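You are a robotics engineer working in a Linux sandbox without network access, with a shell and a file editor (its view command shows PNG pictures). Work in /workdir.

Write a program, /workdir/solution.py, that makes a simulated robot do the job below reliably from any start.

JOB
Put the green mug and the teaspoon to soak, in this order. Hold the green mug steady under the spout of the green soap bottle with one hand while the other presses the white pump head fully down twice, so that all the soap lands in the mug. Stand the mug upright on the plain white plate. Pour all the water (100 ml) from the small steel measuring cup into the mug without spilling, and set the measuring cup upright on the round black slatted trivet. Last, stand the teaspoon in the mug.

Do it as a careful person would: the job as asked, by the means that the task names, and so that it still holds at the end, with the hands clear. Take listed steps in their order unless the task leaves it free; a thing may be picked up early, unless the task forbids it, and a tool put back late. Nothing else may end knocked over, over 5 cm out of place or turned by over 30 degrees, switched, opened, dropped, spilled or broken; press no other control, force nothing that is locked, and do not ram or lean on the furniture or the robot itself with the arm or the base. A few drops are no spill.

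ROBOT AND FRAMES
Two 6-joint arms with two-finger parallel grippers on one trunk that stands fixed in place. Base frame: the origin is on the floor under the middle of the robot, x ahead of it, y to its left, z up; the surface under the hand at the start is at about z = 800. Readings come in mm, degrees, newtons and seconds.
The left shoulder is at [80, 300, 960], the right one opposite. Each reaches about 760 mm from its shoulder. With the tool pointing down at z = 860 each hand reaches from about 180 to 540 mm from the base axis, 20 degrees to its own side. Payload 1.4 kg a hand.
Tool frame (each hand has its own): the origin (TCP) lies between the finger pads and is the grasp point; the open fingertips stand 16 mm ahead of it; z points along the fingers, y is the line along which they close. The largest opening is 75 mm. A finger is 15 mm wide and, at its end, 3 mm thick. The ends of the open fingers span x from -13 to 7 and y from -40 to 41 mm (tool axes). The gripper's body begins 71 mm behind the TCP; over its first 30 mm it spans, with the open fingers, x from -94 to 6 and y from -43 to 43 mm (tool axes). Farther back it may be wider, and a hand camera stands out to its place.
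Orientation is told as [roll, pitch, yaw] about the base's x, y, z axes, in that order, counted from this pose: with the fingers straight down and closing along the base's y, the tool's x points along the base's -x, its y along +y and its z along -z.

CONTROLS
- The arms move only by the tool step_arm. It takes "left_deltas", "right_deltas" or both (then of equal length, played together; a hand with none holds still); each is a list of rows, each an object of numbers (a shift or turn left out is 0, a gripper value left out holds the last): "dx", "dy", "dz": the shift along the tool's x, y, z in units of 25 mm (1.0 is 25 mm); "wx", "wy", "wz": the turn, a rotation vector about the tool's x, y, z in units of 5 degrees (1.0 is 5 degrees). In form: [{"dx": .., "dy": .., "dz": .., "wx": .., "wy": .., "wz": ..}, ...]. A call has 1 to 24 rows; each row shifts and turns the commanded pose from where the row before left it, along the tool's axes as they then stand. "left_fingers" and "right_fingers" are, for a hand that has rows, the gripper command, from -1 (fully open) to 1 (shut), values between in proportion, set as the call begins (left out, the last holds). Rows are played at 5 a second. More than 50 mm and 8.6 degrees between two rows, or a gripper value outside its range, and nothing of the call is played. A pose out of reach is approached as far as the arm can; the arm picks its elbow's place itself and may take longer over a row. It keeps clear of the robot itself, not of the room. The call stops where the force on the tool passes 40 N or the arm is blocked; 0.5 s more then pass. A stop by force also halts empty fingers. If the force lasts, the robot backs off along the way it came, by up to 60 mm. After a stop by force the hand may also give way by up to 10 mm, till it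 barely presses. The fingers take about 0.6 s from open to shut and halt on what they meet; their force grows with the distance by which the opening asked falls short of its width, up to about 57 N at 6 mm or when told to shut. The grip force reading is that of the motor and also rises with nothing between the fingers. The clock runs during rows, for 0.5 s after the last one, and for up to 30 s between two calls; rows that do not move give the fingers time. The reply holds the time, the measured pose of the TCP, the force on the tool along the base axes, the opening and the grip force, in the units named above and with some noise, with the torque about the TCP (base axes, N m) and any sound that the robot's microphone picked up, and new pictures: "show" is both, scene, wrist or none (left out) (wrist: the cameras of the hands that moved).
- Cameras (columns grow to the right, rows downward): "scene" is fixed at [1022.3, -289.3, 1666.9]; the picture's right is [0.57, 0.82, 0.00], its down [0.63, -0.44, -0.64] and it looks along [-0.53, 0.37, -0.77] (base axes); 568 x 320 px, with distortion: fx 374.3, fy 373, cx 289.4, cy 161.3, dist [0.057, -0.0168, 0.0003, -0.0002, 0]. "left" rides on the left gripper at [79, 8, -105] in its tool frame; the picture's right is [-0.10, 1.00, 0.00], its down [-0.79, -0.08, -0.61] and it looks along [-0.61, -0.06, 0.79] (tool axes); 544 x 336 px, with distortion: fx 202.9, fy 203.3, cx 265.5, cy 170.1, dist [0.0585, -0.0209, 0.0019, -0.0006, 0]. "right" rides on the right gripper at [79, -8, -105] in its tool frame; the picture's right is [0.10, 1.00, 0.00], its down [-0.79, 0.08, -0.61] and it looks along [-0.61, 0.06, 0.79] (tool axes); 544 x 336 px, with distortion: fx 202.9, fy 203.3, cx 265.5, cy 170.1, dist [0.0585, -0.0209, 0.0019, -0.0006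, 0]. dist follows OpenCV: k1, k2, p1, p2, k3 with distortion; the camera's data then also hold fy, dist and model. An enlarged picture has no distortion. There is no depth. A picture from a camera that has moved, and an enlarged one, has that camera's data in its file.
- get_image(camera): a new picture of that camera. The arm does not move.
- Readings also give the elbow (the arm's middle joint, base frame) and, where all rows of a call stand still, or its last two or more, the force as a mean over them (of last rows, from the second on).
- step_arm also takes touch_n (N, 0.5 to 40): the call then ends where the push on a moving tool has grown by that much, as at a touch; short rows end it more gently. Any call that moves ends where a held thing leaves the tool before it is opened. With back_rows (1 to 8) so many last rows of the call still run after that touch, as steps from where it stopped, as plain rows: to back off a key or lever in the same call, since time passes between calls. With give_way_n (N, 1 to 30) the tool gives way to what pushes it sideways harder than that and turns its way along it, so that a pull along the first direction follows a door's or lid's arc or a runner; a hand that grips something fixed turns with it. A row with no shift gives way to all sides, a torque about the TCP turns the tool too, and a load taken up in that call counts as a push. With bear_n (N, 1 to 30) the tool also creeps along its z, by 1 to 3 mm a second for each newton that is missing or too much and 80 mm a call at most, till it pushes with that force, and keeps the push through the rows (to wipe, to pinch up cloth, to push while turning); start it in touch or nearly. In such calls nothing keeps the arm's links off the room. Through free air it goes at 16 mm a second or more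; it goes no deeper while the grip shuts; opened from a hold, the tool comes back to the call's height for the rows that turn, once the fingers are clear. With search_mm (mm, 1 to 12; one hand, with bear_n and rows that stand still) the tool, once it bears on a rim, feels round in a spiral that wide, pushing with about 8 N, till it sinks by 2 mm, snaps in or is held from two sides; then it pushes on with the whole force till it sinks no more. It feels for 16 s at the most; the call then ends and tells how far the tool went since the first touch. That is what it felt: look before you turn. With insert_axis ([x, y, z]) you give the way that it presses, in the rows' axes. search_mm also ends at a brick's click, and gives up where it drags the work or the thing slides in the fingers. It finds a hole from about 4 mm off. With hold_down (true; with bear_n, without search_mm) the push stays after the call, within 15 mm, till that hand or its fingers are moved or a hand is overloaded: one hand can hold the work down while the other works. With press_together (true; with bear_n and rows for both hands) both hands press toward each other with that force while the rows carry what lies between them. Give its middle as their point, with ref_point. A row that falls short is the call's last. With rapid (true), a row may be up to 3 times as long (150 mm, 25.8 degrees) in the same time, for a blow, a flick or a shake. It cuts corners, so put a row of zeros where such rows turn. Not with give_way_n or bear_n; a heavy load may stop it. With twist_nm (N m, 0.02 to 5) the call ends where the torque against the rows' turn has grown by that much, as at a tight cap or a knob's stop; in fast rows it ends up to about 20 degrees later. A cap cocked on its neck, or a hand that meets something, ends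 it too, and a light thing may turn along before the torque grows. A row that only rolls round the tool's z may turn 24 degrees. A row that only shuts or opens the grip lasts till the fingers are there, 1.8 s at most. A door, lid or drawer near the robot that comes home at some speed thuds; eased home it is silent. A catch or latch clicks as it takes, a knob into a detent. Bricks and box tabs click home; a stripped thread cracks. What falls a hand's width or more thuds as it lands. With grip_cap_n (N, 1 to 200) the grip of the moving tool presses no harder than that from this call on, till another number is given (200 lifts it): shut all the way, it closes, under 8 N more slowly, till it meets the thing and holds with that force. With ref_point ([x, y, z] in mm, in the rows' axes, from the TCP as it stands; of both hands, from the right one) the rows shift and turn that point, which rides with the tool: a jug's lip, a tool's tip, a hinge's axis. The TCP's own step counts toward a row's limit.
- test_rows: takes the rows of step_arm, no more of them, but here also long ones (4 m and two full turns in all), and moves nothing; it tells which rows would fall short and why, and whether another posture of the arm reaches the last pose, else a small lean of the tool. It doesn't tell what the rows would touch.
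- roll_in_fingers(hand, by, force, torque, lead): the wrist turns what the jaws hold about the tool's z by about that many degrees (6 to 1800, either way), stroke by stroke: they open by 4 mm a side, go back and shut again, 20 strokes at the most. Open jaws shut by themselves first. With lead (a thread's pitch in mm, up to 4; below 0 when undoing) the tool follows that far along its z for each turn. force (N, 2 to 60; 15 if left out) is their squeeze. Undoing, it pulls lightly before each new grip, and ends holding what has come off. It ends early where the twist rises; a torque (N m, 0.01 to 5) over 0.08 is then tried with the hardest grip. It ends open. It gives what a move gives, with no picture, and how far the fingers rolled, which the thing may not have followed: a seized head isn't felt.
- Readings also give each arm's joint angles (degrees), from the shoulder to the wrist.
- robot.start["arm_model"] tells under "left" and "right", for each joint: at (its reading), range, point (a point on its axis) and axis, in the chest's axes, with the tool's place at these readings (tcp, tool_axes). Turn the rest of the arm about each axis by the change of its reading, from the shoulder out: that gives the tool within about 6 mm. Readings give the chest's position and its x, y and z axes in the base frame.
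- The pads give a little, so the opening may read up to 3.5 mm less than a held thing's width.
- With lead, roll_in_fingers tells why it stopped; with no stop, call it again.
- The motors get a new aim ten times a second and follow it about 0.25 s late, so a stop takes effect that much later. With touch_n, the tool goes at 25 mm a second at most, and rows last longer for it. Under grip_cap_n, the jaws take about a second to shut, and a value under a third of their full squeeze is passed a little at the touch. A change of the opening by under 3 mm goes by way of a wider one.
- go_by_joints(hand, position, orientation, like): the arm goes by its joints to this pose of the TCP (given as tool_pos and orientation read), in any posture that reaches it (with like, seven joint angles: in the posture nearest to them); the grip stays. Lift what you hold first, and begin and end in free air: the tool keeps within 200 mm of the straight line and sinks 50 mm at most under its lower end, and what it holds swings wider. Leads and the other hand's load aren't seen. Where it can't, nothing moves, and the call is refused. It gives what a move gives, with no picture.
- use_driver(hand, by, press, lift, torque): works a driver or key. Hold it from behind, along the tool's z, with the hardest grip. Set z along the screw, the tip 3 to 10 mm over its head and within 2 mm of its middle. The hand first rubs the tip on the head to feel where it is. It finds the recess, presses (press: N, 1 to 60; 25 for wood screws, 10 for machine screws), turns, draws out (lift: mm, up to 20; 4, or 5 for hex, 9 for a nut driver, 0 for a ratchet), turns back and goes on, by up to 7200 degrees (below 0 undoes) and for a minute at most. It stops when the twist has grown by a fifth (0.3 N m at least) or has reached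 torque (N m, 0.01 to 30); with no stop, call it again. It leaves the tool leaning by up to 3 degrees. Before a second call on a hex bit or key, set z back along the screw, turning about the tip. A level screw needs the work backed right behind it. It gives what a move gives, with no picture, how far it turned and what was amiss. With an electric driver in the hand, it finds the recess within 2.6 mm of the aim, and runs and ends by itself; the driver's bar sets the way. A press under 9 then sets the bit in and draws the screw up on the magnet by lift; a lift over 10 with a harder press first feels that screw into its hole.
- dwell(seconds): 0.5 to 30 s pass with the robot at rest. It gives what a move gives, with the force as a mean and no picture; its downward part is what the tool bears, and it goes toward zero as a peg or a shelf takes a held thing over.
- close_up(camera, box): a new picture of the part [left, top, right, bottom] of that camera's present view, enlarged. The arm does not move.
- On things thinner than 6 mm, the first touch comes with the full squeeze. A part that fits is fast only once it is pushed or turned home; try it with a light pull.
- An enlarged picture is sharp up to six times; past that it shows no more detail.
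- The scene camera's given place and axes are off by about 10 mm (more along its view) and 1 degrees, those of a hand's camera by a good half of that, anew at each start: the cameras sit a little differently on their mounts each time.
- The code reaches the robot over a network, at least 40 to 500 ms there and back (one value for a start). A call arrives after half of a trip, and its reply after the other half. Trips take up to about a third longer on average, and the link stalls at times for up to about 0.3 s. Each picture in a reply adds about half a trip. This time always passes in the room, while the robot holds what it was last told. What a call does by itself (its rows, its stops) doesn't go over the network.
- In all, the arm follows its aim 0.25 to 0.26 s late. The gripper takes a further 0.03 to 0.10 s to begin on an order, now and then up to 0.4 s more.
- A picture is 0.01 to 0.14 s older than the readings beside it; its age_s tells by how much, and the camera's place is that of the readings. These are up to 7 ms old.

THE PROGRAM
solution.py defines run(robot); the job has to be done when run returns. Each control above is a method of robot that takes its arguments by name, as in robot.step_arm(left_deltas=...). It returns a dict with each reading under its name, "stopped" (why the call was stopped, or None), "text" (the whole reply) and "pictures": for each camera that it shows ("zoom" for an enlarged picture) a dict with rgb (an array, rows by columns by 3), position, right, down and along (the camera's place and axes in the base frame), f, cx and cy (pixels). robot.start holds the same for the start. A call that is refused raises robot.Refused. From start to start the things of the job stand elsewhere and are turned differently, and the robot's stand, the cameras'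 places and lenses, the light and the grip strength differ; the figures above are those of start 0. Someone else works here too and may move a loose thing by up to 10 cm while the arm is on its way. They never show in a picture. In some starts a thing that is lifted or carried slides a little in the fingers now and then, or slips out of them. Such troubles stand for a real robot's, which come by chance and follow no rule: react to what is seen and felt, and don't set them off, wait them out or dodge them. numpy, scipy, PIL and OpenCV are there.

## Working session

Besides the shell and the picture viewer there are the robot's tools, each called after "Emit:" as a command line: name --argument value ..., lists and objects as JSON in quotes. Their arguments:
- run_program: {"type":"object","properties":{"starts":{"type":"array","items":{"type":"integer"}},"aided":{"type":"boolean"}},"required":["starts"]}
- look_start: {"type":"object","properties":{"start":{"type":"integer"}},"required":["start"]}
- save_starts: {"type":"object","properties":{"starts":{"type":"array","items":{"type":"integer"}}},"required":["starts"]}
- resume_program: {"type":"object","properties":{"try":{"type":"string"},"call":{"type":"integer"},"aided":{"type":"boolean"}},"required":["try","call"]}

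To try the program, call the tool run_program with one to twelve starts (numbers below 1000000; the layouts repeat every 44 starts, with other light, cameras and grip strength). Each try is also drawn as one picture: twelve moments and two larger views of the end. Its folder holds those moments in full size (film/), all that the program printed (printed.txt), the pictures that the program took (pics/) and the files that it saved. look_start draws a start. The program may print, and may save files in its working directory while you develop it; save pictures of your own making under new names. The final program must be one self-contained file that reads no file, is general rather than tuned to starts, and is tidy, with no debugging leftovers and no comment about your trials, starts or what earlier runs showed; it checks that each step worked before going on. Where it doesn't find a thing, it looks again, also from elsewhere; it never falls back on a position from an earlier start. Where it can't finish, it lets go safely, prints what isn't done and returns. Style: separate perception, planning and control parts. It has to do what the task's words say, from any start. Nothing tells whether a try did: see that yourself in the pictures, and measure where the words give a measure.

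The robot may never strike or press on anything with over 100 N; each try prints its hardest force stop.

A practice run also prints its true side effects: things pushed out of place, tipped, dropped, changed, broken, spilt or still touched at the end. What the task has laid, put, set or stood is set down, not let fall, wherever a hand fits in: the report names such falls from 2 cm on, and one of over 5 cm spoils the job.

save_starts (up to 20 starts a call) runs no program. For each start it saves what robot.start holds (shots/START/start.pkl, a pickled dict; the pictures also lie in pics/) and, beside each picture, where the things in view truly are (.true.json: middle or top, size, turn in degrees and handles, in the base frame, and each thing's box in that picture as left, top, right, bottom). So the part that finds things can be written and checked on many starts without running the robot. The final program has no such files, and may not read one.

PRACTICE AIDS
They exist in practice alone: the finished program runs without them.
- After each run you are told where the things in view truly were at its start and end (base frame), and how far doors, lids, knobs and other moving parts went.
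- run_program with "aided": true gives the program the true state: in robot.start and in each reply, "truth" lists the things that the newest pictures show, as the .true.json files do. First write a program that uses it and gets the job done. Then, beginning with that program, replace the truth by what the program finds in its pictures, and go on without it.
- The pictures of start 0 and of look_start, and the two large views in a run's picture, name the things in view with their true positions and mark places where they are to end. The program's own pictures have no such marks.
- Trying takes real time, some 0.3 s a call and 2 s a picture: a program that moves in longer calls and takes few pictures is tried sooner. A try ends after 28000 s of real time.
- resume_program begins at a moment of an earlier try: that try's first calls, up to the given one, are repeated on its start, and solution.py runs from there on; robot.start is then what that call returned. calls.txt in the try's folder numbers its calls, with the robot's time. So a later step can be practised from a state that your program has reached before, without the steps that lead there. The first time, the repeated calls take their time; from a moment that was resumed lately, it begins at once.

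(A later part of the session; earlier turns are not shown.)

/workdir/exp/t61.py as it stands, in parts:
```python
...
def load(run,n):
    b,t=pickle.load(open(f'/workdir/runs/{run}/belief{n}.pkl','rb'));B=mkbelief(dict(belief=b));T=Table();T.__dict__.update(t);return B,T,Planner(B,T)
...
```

Emit:
run_program --starts '[248,249,250,251,252,253,254,255,256,257,258,259]'

```text
start 248: the program ran to its end; ended at 1108 s after 1087 calls; force stops 0; side effects: none; picture: runs/064_start248/film.png
truly, at the start (base frame, mm): mug middle [572.0, -85.0, 847.0], turned -107.0 degrees; soap pump middle [756.0, 49.0, 965.0], slid to -0.0 (shut 0.0, open 13.0); side plate middle [761.0, -218.0, 810.0], turned 28.0 degrees; measuring cup middle [450.0, 130.0, 826.0], turned 38.0 degrees; trivet middle [776.0, 262.0, 809.0], turned -42.0 degrees; teaspoon middle [624.0, 187.0, 807.0], turned -53.0 degrees; measuring jug middle [658.0, 445.0, 872.0], turned 95.0 degrees; soap bottle middle [764.0, 57.0, 866.0], turned 45.0 degrees
truly, at the end (base frame, mm): mug middle [746.0, -218.0, 854.0], turned 179.0 degrees; soap pump middle [756.0, 48.0, 965.0], slid to -0.0 (shut 0.0, open 13.0); side plate middle [761.0, -218.0, 810.0], turned 28.0 degrees; measuring cup middle [717.0, 274.0, 844.0], turned 165.0 degrees; trivet middle [776.0, 262.0, 809.0], turned -42.0 degrees; teaspoon middle [783.0, -227.0, 877.0], turned 172.0 degrees
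truly, parts that move: soap pump slides from 0 (shut) to 13 (open) mm: -0 at the start, -0 to 3.4 on the way, -0 at the end
teaspoon in the mug: the spoon has been moved
teaspoon in the mug: the spoon is not seen in the mug
teaspoon in the mug: no hand gets at the spoon
teaspoon in the mug: the spoon is gone from its place
teaspoon in the mug: the spoon is gone from its place
teaspoon in the mug: the spoon is gone from its place
teaspoon in the mug: the spoon is gone from its place
teaspoon in the mug: the spoon is gone from its place
teaspoon in the mug: no hand gets at the spoon
Giving up: no hand gets at the spoon
Not done: teaspoon in the mug

start 249: the program ran to its end; ended at 835 s after 560 calls; force stops 0; side effects: none; picture: runs/064_start249/film.png
truly, at the start (base frame, mm): mug middle [378.0, -244.0, 847.0], turned 18.0 degrees; soap pump middle [519.0, -250.0, 965.0], slid to -0.0 (shut 0.0, open 13.0); side plate middle [322.0, -502.0, 810.0], turned 169.0 degrees; measuring cup middle [310.0, -35.0, 826.0], turned 99.0 degrees; trivet middle [727.0, -133.0, 809.0], turned 78.0 degrees; teaspoon middle [535.0, -100.0, 807.0], turned 88.0 degrees; kitchen roll middle [320.0, -700.0, 915.0], turned 90.0 degrees; measuring jug middle [730.0, 100.0, 872.0], turned 50.0 degrees
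truly, at the end (base frame, mm): mug middle [330.0, -518.0, 854.0], turned -59.0 degrees; soap pump middle [519.0, -250.0, 965.0], slid to -0.0 (shut 0.0, open 13.0); side plate middle [322.0, -502.0, 810.0], turned 169.0 degrees; measuring cup middle [687.0, -133.0, 844.0], turned 179.0 degrees; trivet middle [727.0, -133.0, 809.0], turned 78.0 degrees; teaspoon middle [320.0, -525.0, 877.0], turned 90.0 degrees; kitchen roll middle [320.0, -700.0, 915.0], turned 90.0 degrees
truly, parts that move: soap pump slides from 0 (shut) to 13 (open) mm: -0 at the start, -0 to 2.6 on the way, -0 at the end
All steps done.

start 250: the program ran to its end; ended at 534 s after 483 calls; force stops 0; side effects: none; picture: runs/064_start250/film.png
truly, at the start (base frame, mm): mug middle [340.0, -185.0, 847.0], turned -179.0 degrees; soap pump middle [520.0, -250.0, 965.0], slid to -0.0 (shut 0.0, open 13.0); side plate middle [341.0, -465.0, 810.0], turned -23.0 degrees; measuring cup middle [340.0, 3.0, 826.0], turned -135.0 degrees; trivet middle [753.0, -155.0, 809.0], turned 179.0 degrees; teaspoon middle [575.0, -83.0, 807.0], turned 107.0 degrees; soap bottle middle [531.0, -250.0, 866.0], turned 0.0 degrees; small tray middle [717.0, -424.0, 810.0], turned 90.0 degrees; plastic cup middle [723.0, -474.0, 841.0], turned 65.0 degrees; measuring jug middle [730.0, 100.0, 872.0], turned 50.0 degrees; kitchen roll middle [320.0, -700.0, 915.0], turned 90.0 degrees
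truly, at the end (base frame, mm): mug middle [336.0, -455.0, 854.0], turned 131.0 degrees; soap pump middle [520.0, -250.0, 965.0], slid to -0.0 (shut 0.0, open 13.0); side plate middle [341.0, -465.0, 810.0], turned -23.0 degrees; measuring cup middle [716.0, -153.0, 844.0], turned 180.0 degrees; trivet middle [753.0, -155.0, 809.0], turned 179.0 degrees; teaspoon middle [345.0, -491.0, 878.0], turned 98.0 degrees; kitchen roll middle [320.0, -700.0, 915.0], turned 90.0 degrees; soap bottle middle [531.0, -250.0, 866.0], turned 0.0 degrees
truly, parts that move: soap pump slides from 0 (shut) to 13 (open) mm: -0 at the start, -0 to 3.6 on the way, -0 at the end
All steps done.

start 251: the program ran to its end; ended at 608 s after 473 calls; force stops 0; side effects: none; picture: runs/064_start251/film.png
truly, at the start (base frame, mm): mug middle [390.0, 139.0, 847.0], turned -167.0 degrees; soap pump middle [569.0, 200.0, 965.0], slid to -0.0 (shut 0.0, open 13.0); side plate middle [388.0, -61.0, 810.0], turned 79.0 degrees; measuring cup middle [374.0, 367.0, 826.0], turned 146.0 degrees; trivet middle [757.0, 332.0, 809.0], turned -179.0 degrees; teaspoon middle [579.0, 330.0, 807.0], turned -86.0 degrees; kitchen roll middle [370.0, -250.0, 915.0], turned 90.0 degrees; skimmer middle [400.0, -550.0, 809.0], turned 90.0 degrees; soap bottle middle [580.0, 200.0, 866.0], turned 0.0 degrees; tongs middle [535.0, -555.0, 815.0], turned 90.0 degrees; oil bottle middle [450.0, -800.0, 931.0], turned 90.0 degrees; frying pan middle [736.0, -216.0, 840.0], turned 109.0 degrees; lid middle [450.0, -800.0, 1058.0], turned 90.0 degrees
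truly, at the end (base frame, mm): mug middle [373.0, -56.0, 854.0], turned 150.0 degrees; soap pump middle [569.0, 200.0, 965.0], slid to -0.0 (shut 0.0, open 13.0); side plate middle [388.0, -61.0, 810.0], turned 79.0 degrees; measuring cup middle [719.0, 320.0, 844.0], turned -164.0 degrees; trivet middle [757.0, 332.0, 809.0], turned -179.0 degrees; teaspoon middle [393.0, -86.0, 878.0], turned 90.0 degrees; kitchen roll middle [370.0, -250.0, 915.0], turned 90.0 degrees; skimmer middle [400.0, -550.0, 809.0], turned 90.0 degrees; lid middle [450.0, -800.0, 1058.0], turned 90.0 degrees
truly, parts that move: soap pump slides from 0 (shut) to 13 (open) mm: -0 at the start, -0 to 3.1 on the way, -0 at the end; thermometer button slides from 0 (shut) to 2 (open) mm: -0 at the start, -0 to -0 on the way, -0 at the end
teaspoon in the mug: the spoon needs another way
All steps done.

start 252: the program ran to its end; ended at 652 s after 624 calls; force stops 0; side effects: none; picture: runs/064_start252/film.png
truly, at the start (base frame, mm): mug middle [505.0, 25.0, 847.0], turned 158.0 degrees; soap pump middle [619.0, 50.0, 965.0], slid to -0.0 (shut 0.0, open 13.0); side plate middle [468.0, -191.0, 810.0], turned -102.0 degrees; measuring cup middle [460.0, 205.0, 826.0], turned -37.0 degrees; trivet middle [770.0, 180.0, 809.0], turned 90.0 degrees; teaspoon middle [621.0, 300.0, 807.0], turned 86.0 degrees; kitchen roll middle [420.0, -400.0, 915.0], turned 90.0 degrees; frying pan middle [786.0, -366.0, 840.0], turned 109.0 degrees; plastic cup middle [823.0, -174.0, 841.0], turned 65.0 degrees; soap bottle middle [630.0, 50.0, 866.0], turned 0.0 degrees; small tray middle [817.0, -124.0, 810.0], turned 90.0 degrees; skimmer middle [450.0, -700.0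, 809.0], turned 90.0 degrees; tongs middle [585.0, -705.0, 815.0], turned 90.0 degrees; measuring jug middle [830.0, 400.0, 872.0], turned 50.0 degrees
truly, at the end (base frame, mm): mug middle [461.0, -192.0, 854.0], turned 163.0 degrees; soap pump middle [619.0, 50.0, 965.0], slid to -0.0 (shut 0.0, open 13.0); side plate middle [468.0, -191.0, 810.0], turned -102.0 degrees; measuring cup middle [717.0, 168.0, 844.0], turned 179.0 degrees; trivet middle [770.0, 180.0, 809.0], turned 90.0 degrees; teaspoon middle [477.0, -219.0, 877.0], turned 89.0 degrees; kitchen roll middle [420.0, -400.0, 915.0], turned 90.0 degrees
truly, parts that move: soap pump slides from 0 (shut) to 13 (open) mm: -0 at the start, -0 to 2 on the way, -0 at the end
soap in the mug: the mug needs another way
teaspoon in the mug: the spoon has been moved
All steps done.

start 253: the program ran to its end; ended at 602 s after 511 calls; force stops 0; side effects: none; picture: runs/064_start253/film.png
truly, at the start (base frame, mm): mug middle [385.0, -78.0, 847.0], turned 96.0 degrees; soap pump middle [519.0, -150.0, 965.0], slid to -0.0 (shut 0.0, open 13.0); side plate middle [383.0, -383.0, 810.0], turned -174.0 degrees; measuring cup middle [360.0, 116.0, 826.0], turned 53.0 degrees; trivet middle [731.0, -50.0, 809.0], turned 81.0 degrees; teaspoon middle [544.0, -19.0, 807.0], turned -11.0 degrees; soap bottle middle [530.0, -150.0, 866.0], turned 0.0 degrees; kitchen roll middle [320.0, -600.0, 915.0], turned 90.0 degrees; small tray middle [717.0, -324.0, 810.0], turned 90.0 degrees; plastic cup middle [723.0, -374.0, 841.0], turned 65.0 degrees; measuring jug middle [730.0, 200.0, 872.0], turned 50.0 degrees
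truly, at the end (base frame, mm): mug middle [404.0, -373.0, 854.0], turned 31.0 degrees; soap pump middle [519.0, -150.0, 965.0], slid to -0.0 (shut 0.0, open 13.0); side plate middle [383.0, -383.0, 810.0], turned -174.0 degrees; measuring cup middle [672.0, -58.0, 844.0], turned 180.0 degrees; trivet middle [731.0, -50.0, 809.0], turned 80.0 degrees; teaspoon middle [389.0, -404.0, 877.0], turned 108.0 degrees; kitchen roll middle [320.0, -600.0, 915.0], turned 90.0 degrees
truly, parts that move: soap pump slides from 0 (shut) to 13 (open) mm: -0 at the start, -0 to 3.9 on the way, -0 at the end
All steps done.

start 254: the program ran to its end; ended at 571 s after 468 calls; force stops 0; side effects: none; picture: runs/064_start254/film.png
truly, at the start (base frame, mm): mug middle [353.0, -166.0, 847.0], turned -18.0 degrees; soap pump middle [519.0, -150.0, 965.0], slid to -0.0 (shut 0.0, open 13.0); side plate middle [440.0, -350.0, 810.0], turned 90.0 degrees; measuring cup middle [374.0, 110.0, 826.0], turned 154.0 degrees; trivet middle [709.0, -26.0, 809.0], turned 84.0 degrees; teaspoon middle [554.0, 222.0, 807.0], turned -88.0 degrees; soap bottle middle [530.0, -150.0, 866.0], turned 0.0 degrees; kitchen roll middle [320.0, -600.0, 915.0], turned 90.0 degrees; small tray middle [717.0, -324.0, 810.0], turned 90.0 degrees; plastic cup middle [723.0, -374.0, 841.0], turned 65.0 degrees; measuring jug middle [730.0, 200.0, 872.0], turned 50.0 degrees
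truly, at the end (base frame, mm): mug middle [453.0, -337.0, 854.0], turned 48.0 degrees; soap pump middle [519.0, -150.0, 965.0], slid to -0.0 (shut 0.0, open 13.0); side plate middle [440.0, -350.0, 810.0], turned 90.0 degrees; measuring cup middle [669.0, -15.0, 844.0], turned 165.0 degrees; trivet middle [709.0, -26.0, 809.0], turned 84.0 degrees; teaspoon middle [447.0, -373.0, 878.0], turned 110.0 degrees; kitchen roll middle [320.0, -600.0, 915.0], turned 90.0 degrees
truly, parts that move: soap pump slides from 0 (shut) to 13 (open) mm: -0 at the start, -0 to 3.1 on the way, -0 at the end; thermometer button slides from 0 (shut) to 2 (open) mm: -0 at the start, -0 to -0 on the way, -0 at the end
All steps done.

start 255: the program ran to its end; ended at 726 s after 731 calls; force stops 0; side effects: none; picture: runs/064_start255/film.png
truly, at the start (base frame, mm): mug middle [580.0, -216.0, 847.0], turned -132.0 degrees; soap pump middle [756.0, -93.0, 965.0], slid to -0.0 (shut 0.0, open 13.0); side plate middle [785.0, -382.0, 810.0], turned -23.0 degrees; measuring cup middle [403.0, -39.0, 826.0], turned 176.0 degrees; trivet middle [815.0, 138.0, 809.0], turned 59.0 degrees; teaspoon middle [531.0, 77.0, 807.0], turned 39.0 degrees; measuring jug middle [658.0, 304.0, 872.0], turned 95.0 degrees; soap bottle middle [764.0, -85.0, 866.0], turned 45.0 degrees
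truly, at the end (base frame, mm): mug middle [771.0, -379.0, 854.0], turned 164.0 degrees; soap pump middle [756.0, -93.0, 965.0], slid to -0.0 (shut 0.0, open 13.0); side plate middle [785.0, -382.0, 810.0], turned -23.0 degrees; measuring cup middle [735.0, 145.0, 844.0], turned 179.0 degrees; trivet middle [815.0, 138.0, 809.0], turned 58.0 degrees; teaspoon middle [810.0, -372.0, 879.0], turned -141.0 degrees
truly, parts that move: soap pump slides from 0 (shut) to 13 (open) mm: -0 at the start, -0 to 1.9 on the way, -0 at the end
All steps done.

start 256: the program ran to its end; ended at 565 s after 478 calls; force stops 0; side effects: none; picture: runs/064_start256/film.png
truly, at the start (base frame, mm): mug middle [459.0, 131.0, 847.0], turned -79.0 degrees; soap pump middle [569.0, 100.0, 965.0], slid to -0.0 (shut 0.0, open 13.0); side plate middle [382.0, -112.0, 810.0], turned -113.0 degrees; measuring cup middle [415.0, 328.0, 826.0], turned -142.0 degrees; trivet middle [785.0, 222.0, 809.0], turned -180.0 degrees; teaspoon middle [594.0, 399.0, 807.0], turned 173.0 degrees; kitchen roll middle [370.0, -350.0, 915.0], turned 90.0 degrees; soap bottle middle [580.0, 100.0, 866.0], turned 0.0 degrees; plastic cup middle [773.0, -124.0, 841.0], turned 65.0 degrees; measuring jug middle [780.0, 450.0, 872.0], turned 50.0 degrees; frying pan middle [736.0, -316.0, 840.0], turned 109.0 degrees; small tray middle [767.0, -74.0, 810.0], turned 90.0 degrees
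truly, at the end (base frame, mm): mug middle [374.0, -126.0, 854.0], turned -134.0 degrees; soap pump middle [569.0, 100.0, 965.0], slid to -0.0 (shut 0.0, open 13.0); side plate middle [382.0, -112.0, 810.0], turned -114.0 degrees; measuring cup middle [724.0, 224.0, 844.0], turned 180.0 degrees; trivet middle [785.0, 222.0, 809.0], turned 180.0 degrees; teaspoon middle [384.0, -136.0, 878.0], turned 91.0 degrees; kitchen roll middle [370.0, -350.0, 915.0], turned 90.0 degrees; skimmer middle [400.0, -650.0, 809.0], turned 90.0 degrees
truly, parts that move: soap pump slides from 0 (shut) to 13 (open) mm: -0 at the start, -0 to 3.4 on the way, -0 at the end
All steps done.

start 257: the program ran to its end; ended at 630 s after 616 calls; force stops 0; side effects: none; picture: runs/064_start257/film.png
truly, at the start (base frame, mm): mug middle [351.0, -151.0, 847.0], turned 41.0 degrees; soap pump middle [519.0, -150.0, 965.0], slid to -0.0 (shut 0.0, open 13.0); side plate middle [342.0, -389.0, 810.0], turned -71.0 degrees; measuring cup middle [295.0, 146.0, 826.0], turned 173.0 degrees; trivet middle [739.0, -37.0, 809.0], turned -172.0 degrees; teaspoon middle [552.0, 72.0, 807.0], turned 139.0 degrees; soap bottle middle [530.0, -150.0, 866.0], turned 0.0 degrees; kitchen roll middle [320.0, -600.0, 915.0], turned 90.0 degrees; small tray middle [717.0, -324.0, 810.0], turned 90.0 degrees; plastic cup middle [723.0, -374.0, 841.0], turned 65.0 degrees; measuring jug middle [730.0, 200.0, 872.0], turned 50.0 degrees
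truly, at the end (base frame, mm): mug middle [344.0, -411.0, 854.0], turned -88.0 degrees; soap pump middle [519.0, -150.0, 965.0], slid to -0.0 (shut 0.0, open 13.0); side plate middle [342.0, -389.0, 810.0], turned -72.0 degrees; measuring cup middle [680.0, -40.0, 844.0], turned -179.0 degrees; trivet middle [739.0, -37.0, 809.0], turned -172.0 degrees; teaspoon middle [353.0, -411.0, 876.0], turned 129.0 degrees; kitchen roll middle [320.0, -600.0, 915.0], turned 90.0 degrees
truly, parts that move: soap pump slides from 0 (shut) to 13 (open) mm: -0 at the start, -0 to 2.4 on the way, -0 at the end; thermometer button slides from 0 (shut) to 2 (open) mm: -0 at the start, -0 to -0 on the way, -0 at the end
water in the mug: the left arm was stopped: stopped in row 12 (left hand): the held thing left the tool; the commanded pose is now the measured one
All steps done.
In doubt: the cup fell with the water in it, so some may have been spilt

start 258: the program ran to its end; ended at 596 s after 454 calls; force stops 0; side effects: none; picture: runs/064_start258/film.png
truly, at the start (base frame, mm): mug middle [422.0, 130.0, 847.0], turned 179.0 degrees; soap pump middle [569.0, 100.0, 965.0], slid to -0.0 (shut 0.0, open 13.0); side plate middle [421.0, -93.0, 810.0], turned 177.0 degrees; measuring cup middle [416.0, 269.0, 826.0], turned 160.0 degrees; trivet middle [767.0, 200.0, 809.0], turned 110.0 degrees; teaspoon middle [591.0, 308.0, 807.0], turned -86.0 degrees; kitchen roll middle [370.0, -350.0, 915.0], turned 90.0 degrees; soap bottle middle [580.0, 100.0, 866.0], turned 0.0 degrees; plastic cup middle [773.0, -124.0, 841.0], turned 65.0 degrees; measuring jug middle [780.0, 450.0, 872.0], turned 50.0 degrees; frying pan middle [736.0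, -316.0, 840.0], turned 109.0 degrees; small tray middle [767.0, -74.0, 810.0], turned 90.0 degrees; skimmer middle [400.0, -650.0, 809.0], turned 90.0 degrees
truly, at the end (base frame, mm): mug middle [405.0, -90.0, 854.0], turned 165.0 degrees; soap pump middle [569.0, 100.0, 965.0], slid to -0.0 (shut 0.0, open 13.0); side plate middle [421.0, -93.0, 810.0], turned 177.0 degrees; measuring cup middle [727.0, 200.0, 844.0], turned -179.0 degrees; trivet middle [767.0, 200.0, 809.0], turned 110.0 degrees; teaspoon middle [421.0, -118.0, 878.0], turned 97.0 degrees; kitchen roll middle [370.0, -350.0, 915.0], turned 90.0 degrees; skimmer middle [400.0, -650.0, 809.0], turned 90.0 degrees
truly, parts that move: soap pump slides from 0 (shut) to 13 (open) mm: -0 at the start, -0 to 3.7 on the way, -0 at the end
All steps done.

start 259: the program ran to its end; ended at 561 s after 504 calls; force stops 0; side effects: none; picture: runs/064_start259/film.png
truly, at the start (base frame, mm): mug middle [285.0, -175.0, 847.0], turned 141.0 degrees; soap pump middle [469.0, -200.0, 965.0], slid to -0.0 (shut 0.0, open 13.0); side plate middle [329.0, -464.0, 810.0], turned -96.0 degrees; measuring cup middle [403.0, -10.0, 826.0], turned -2.0 degrees; trivet middle [671.0, -125.0, 809.0], turned 1.0 degrees; teaspoon middle [480.0, 180.0, 807.0], turned 89.0 degrees; soap bottle middle [480.0, -200.0, 866.0], turned 0.0 degrees; small tray middle [667.0, -374.0, 810.0], turned 90.0 degrees; plastic cup middle [673.0, -424.0, 841.0], turned 65.0 degrees; measuring jug middle [680.0, 150.0, 872.0], turned 50.0 degrees; kitchen roll middle [270.0, -650.0, 915.0], turned 90.0 degrees; probe thermometer middle [830.0, -390.0, 813.0], turned 86.0 degrees
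truly, at the end (base frame, mm): mug middle [321.0, -452.0, 854.0], turned 125.0 degrees; soap pump middle [469.0, -200.0, 965.0], slid to -0.0 (shut 0.0, open 13.0); side plate middle [329.0, -464.0, 810.0], turned -96.0 degrees; measuring cup middle [633.0, -115.0, 844.0], turned 165.0 degrees; trivet middle [671.0, -125.0, 809.0], turned 1.0 degrees; teaspoon middle [329.0, -487.0, 876.0], turned 91.0 degrees; kitchen roll middle [270.0, -650.0, 915.0], turned 90.0 degrees; soap bottle middle [480.0, -200.0, 866.0], turned 0.0 degrees
truly, parts that move: soap pump slides from 0 (shut) to 13 (open) mm: -0 at the start, -0 to 2.4 on the way, -0 at the end; thermometer button slides from 0 (shut) to 2 (open) mm: -0 at the start, -0 to -0 on the way, -0 at the end
All steps done.
```

```bash
cd /workdir; ls runs/064_start248/film; ls runs/064_start248/pics/*.png | wc -l; python3 - <<'E'
import json,glob
fs=sorted(glob.glob('/workdir/runs/064_start248/pics/*.json'))
print(json.load(open(fs[100])))
E
grep -E "get_image|close_up" runs/064_start248/calls.txt | awk '{n++; printf "%d:%s:%s ", n, $2, substr($4,1,1)}' | cut -c1-3500; sed -n '/def spoon_stands/,/^    def /p' src/b_perception.py
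```

```text
00_0s.png
01_56s.png
02_92s.png
03_136s.png
04_191s.png
05_266s.png
06_375s.png
07_515s.png
08_710s.png
09_830s.png
10_970s.png
11_1108s.png
358
{'position': [1380.0, -80.4, 1513.1], 'right': [0.1493, 0.9888, 0.0], 'down': [0.6138, -0.0927, -0.784], 'along': [-0.7752, 0.1171, -0.6208], 'f': 833.9, 'cx': -117.3, 'cy': 162.7, 'age_s': 0.107}
1:0.3:c 2:0.4:c 3:0.5:c 4:0.6:c 5:0.6:c 6:0.7:c 7:0.8:c 8:0.9:c 9:1.0:c 10:31.5:c 11:31.6:c 12:31.7:c 13:31.8:c 14:31.8:c 15:31.9:c 16:32.0:c 17:32.1:c 18:32.2:c 19:46.5:g 20:51.3:g 21:55.8:g 22:64.3:g 23:68.9:g 24:73.3:g 25:85.6:g 26:91.8:c 27:91.9:c 28:92.0:c 29:92.1:c 30:92.2:c 31:92.3:c 32:92.4:c 33:92.5:c 34:92.6:c 35:101.7:g 36:102.0:c 37:105.2:g 38:105.5:c 39:111.3:g 40:111.6:c 41:115.0:g 42:115.3:c 43:125.4:g 44:125.7:c 45:128.8:g 46:129.1:c 47:133.3:g 48:133.5:c 49:137.8:g 50:138.0:c 51:148.9:g 52:149.3:c 53:153.4:g 54:153.7:c 55:156.7:g 56:156.9:c 57:171.0:g 58:171.3:c 59:176.6:g 60:176.9:c 61:181.1:g 62:181.3:c 63:210.7:g 64:211.0:c 65:216.3:g 66:216.6:c 67:219.5:g 68:219.7:c 69:234.0:g 70:246.2:g 71:246.5:c 72:249.6:g 73:249.9:c 74:255.1:g 75:255.3:c 76:258.6:g 77:258.8:c 78:269.2:g 79:269.5:c 80:279.2:g 81:279.5:c 82:282.4:g 83:282.7:c 84:293.4:g 85:305.2:g 86:305.5:c 87:308.7:g 88:308.9:c 89:314.2:g 90:314.5:c 91:321.4:g 92:321.6:c 93:330.0:g 94:330.2:c 95:337.4:g 96:337.7:c 97:343.0:g 98:343.4:c 99:347.5:g 100:347.8:c 101:355.6:g 102:356.0:c 103:368.6:g 104:389.3:g 105:389.7:c 106:396.7:g 107:396.9:c 108:412.9:g 109:423.4:g 110:423.7:c 111:426.8:g 112:427.1:c 113:429.9:g 114:430.1:c 115:433.2:g 116:433.4:c 117:441.8:g 118:442.0:c 119:448.4:g 120:448.7:c 121:452.2:g 122:452.5:c 123:458.9:g 124:459.2:c 125:471.0:g 126:477.9:g 127:478.2:c 128:481.8:g 129:482.1:c 130:488.6:g 131:488.9:c 132:495.9:g 133:496.2:c 134:508.5:g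 135:508.6:c 136:509.9:g 137:510.2:c 138:515.8:g 139:516.0:c 140:519.0:g 141:519.2:c 142:527.8:g 143:543.8:g 144:544.0:c 145:547.3:g 146:548.0:c 147:556.2:g 148:561.5:g 149:561.7:c 150:567.1:g 151:567.3:c 152:574.5:g 153:574.8:c 154:585.3:g 155:585.4:c 156:586.8:g 157:587.0:c 158:597.9:g 159:598.1:c 160:605.0:g 161:605.1:c 162:607.1:g 163:607.3:c 164:612.9:g 165:613.0:c 166:636.9:c 167:642.5:g 168:646.2:g 169:650.4:g 170:656.6:c 171:656.7:c 172:656.8:c 173:656.9:c 174:657.0:c 175:657.1:c 176:657.2:c 177:657.3:c 178:657.4:c 179:663.9:g 180:668.2:g 181:678.6:g 182:688.3:g 183:693.6:c 184:693.7:c 185:693.8:c 186:693.9:c 187:694.0:c 188:694.1:c 189:694.1:c 190:694.3:c 191:694.4:c 192:700.6:g 193:711.0:g 194:717.6:g 195:721.8:g 196:726.9:g 197:733.8:g 198:744.9:g 199:748.4:g 200:754.4:g 201:758.4:c 202:758.5:c 203:758.6:c 204:758.7:c 205:758.8:c 206:758.9:c 207:759.0:c 208:759.1:c 209:759.2:c 210:766.0:g 211:776.9:g 212:783.4:g 213:789.7:g 214:795.1:c 215:795.2:c 216:795.3:c 217:795.4:c 218:795.5:c 219:795.6:c 220:795.7:c 221:795.8:c 222:795.9:c 223:802.7:g 224:809.1:g 225:813.9:g 226:824.8:g 227:830.1:c 228:830.2:c 229:830.3:c 230:830.4:c 231:830.5:c 232:830.6:c 233:830.7:c 234:830.8:c 235:830.9:c 236:838.6:g 237:850.5:g 238:854.9:g 239:860.0:g 240:864.7:c 241:864.8:c 242:864.9:c 243:865.0:c 244:865.1:c 245:865.2:c 246:865.3:c 247:865.4:c 248:865.5:c 249:873.1:g 250:884.2:g 251:888.4:g 252:898.3:g 253:908.3:g 254:913.8:c 255:913.9:c 256:914.0:c 257:914.1:c 258:914.2:c 259:914.3:c 260:914.4:c 261:914.5:c 262:914.6:c 263:921.3:g 264:926.6:c 265:926.7:c 266:926.8:c 267:926.9:c 268:927.0:c 269:927.1:c 270:927.2:c 271:927.2:c 272:927.4:c 273:935.2:g 274:940.9:c 275:941.0:c 276:941.1:c 277:941.2:c 278:941.3:c 279:941.4:c 280:941.5:c 281:941.6:c 282:941.7:c 283:948.9:g 284:953.5:g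 285:964.7:g 286:975.8:g 287:976.6:c 288:983.9:c 289:984.0:c 290:984.0:c 291:984.1:c 292:984.2:c 293:984.3:c 294:984.4:c 295:984.5:c 296:984.6:c 297:991.5:g 298:1001.6:g 299:1002.4:c 300:1008.5:c 301:1008.6:c 302:1008.7:c 303:1008.8:c 304:1008.
    def spoon_stands(self, view):
        """How surely, from 0 to 1, the spoon's handle shows over the rim of the mug."""
        mug = self._hide(view, ("mug", "plate")) @ self.belief.pose("mug")
        outline = Outline(marks([(0, 0, -22), (0, 0, 38)], 14, 2.6).astype(np.float32), None)
        around, skew, lean = (grid.ravel() for grid in np.mgrid[:360:3.0, -30:31:15.0, 14:39:6.0])
        poses = mug @ turn("z", around) @ shift([MUG_RADIUS - 6.0, 0.0, MUG_HEIGHT]) @ turn("z", skew) @ turn("y", lean)
        spread = np.diag(np.square([1.5, 1.5, 0.1, 3.0, 3.0, 0.1]))
        best = poses[peaks(poses[:, :3, 3], evidence(*view.judge(outline, poses, 1.5)), 5.0, 6)]
        found = max((match(view, outline, pose, spread, self.rng) for pose in best), key=lambda one: evidence(one.fit, one.share))
        self.last, self.best = found, best  # dev-only
        return ramp(found.fit, 0.45, 0.75) * (found.share > 0.7)

    def _ground(self, points):
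```

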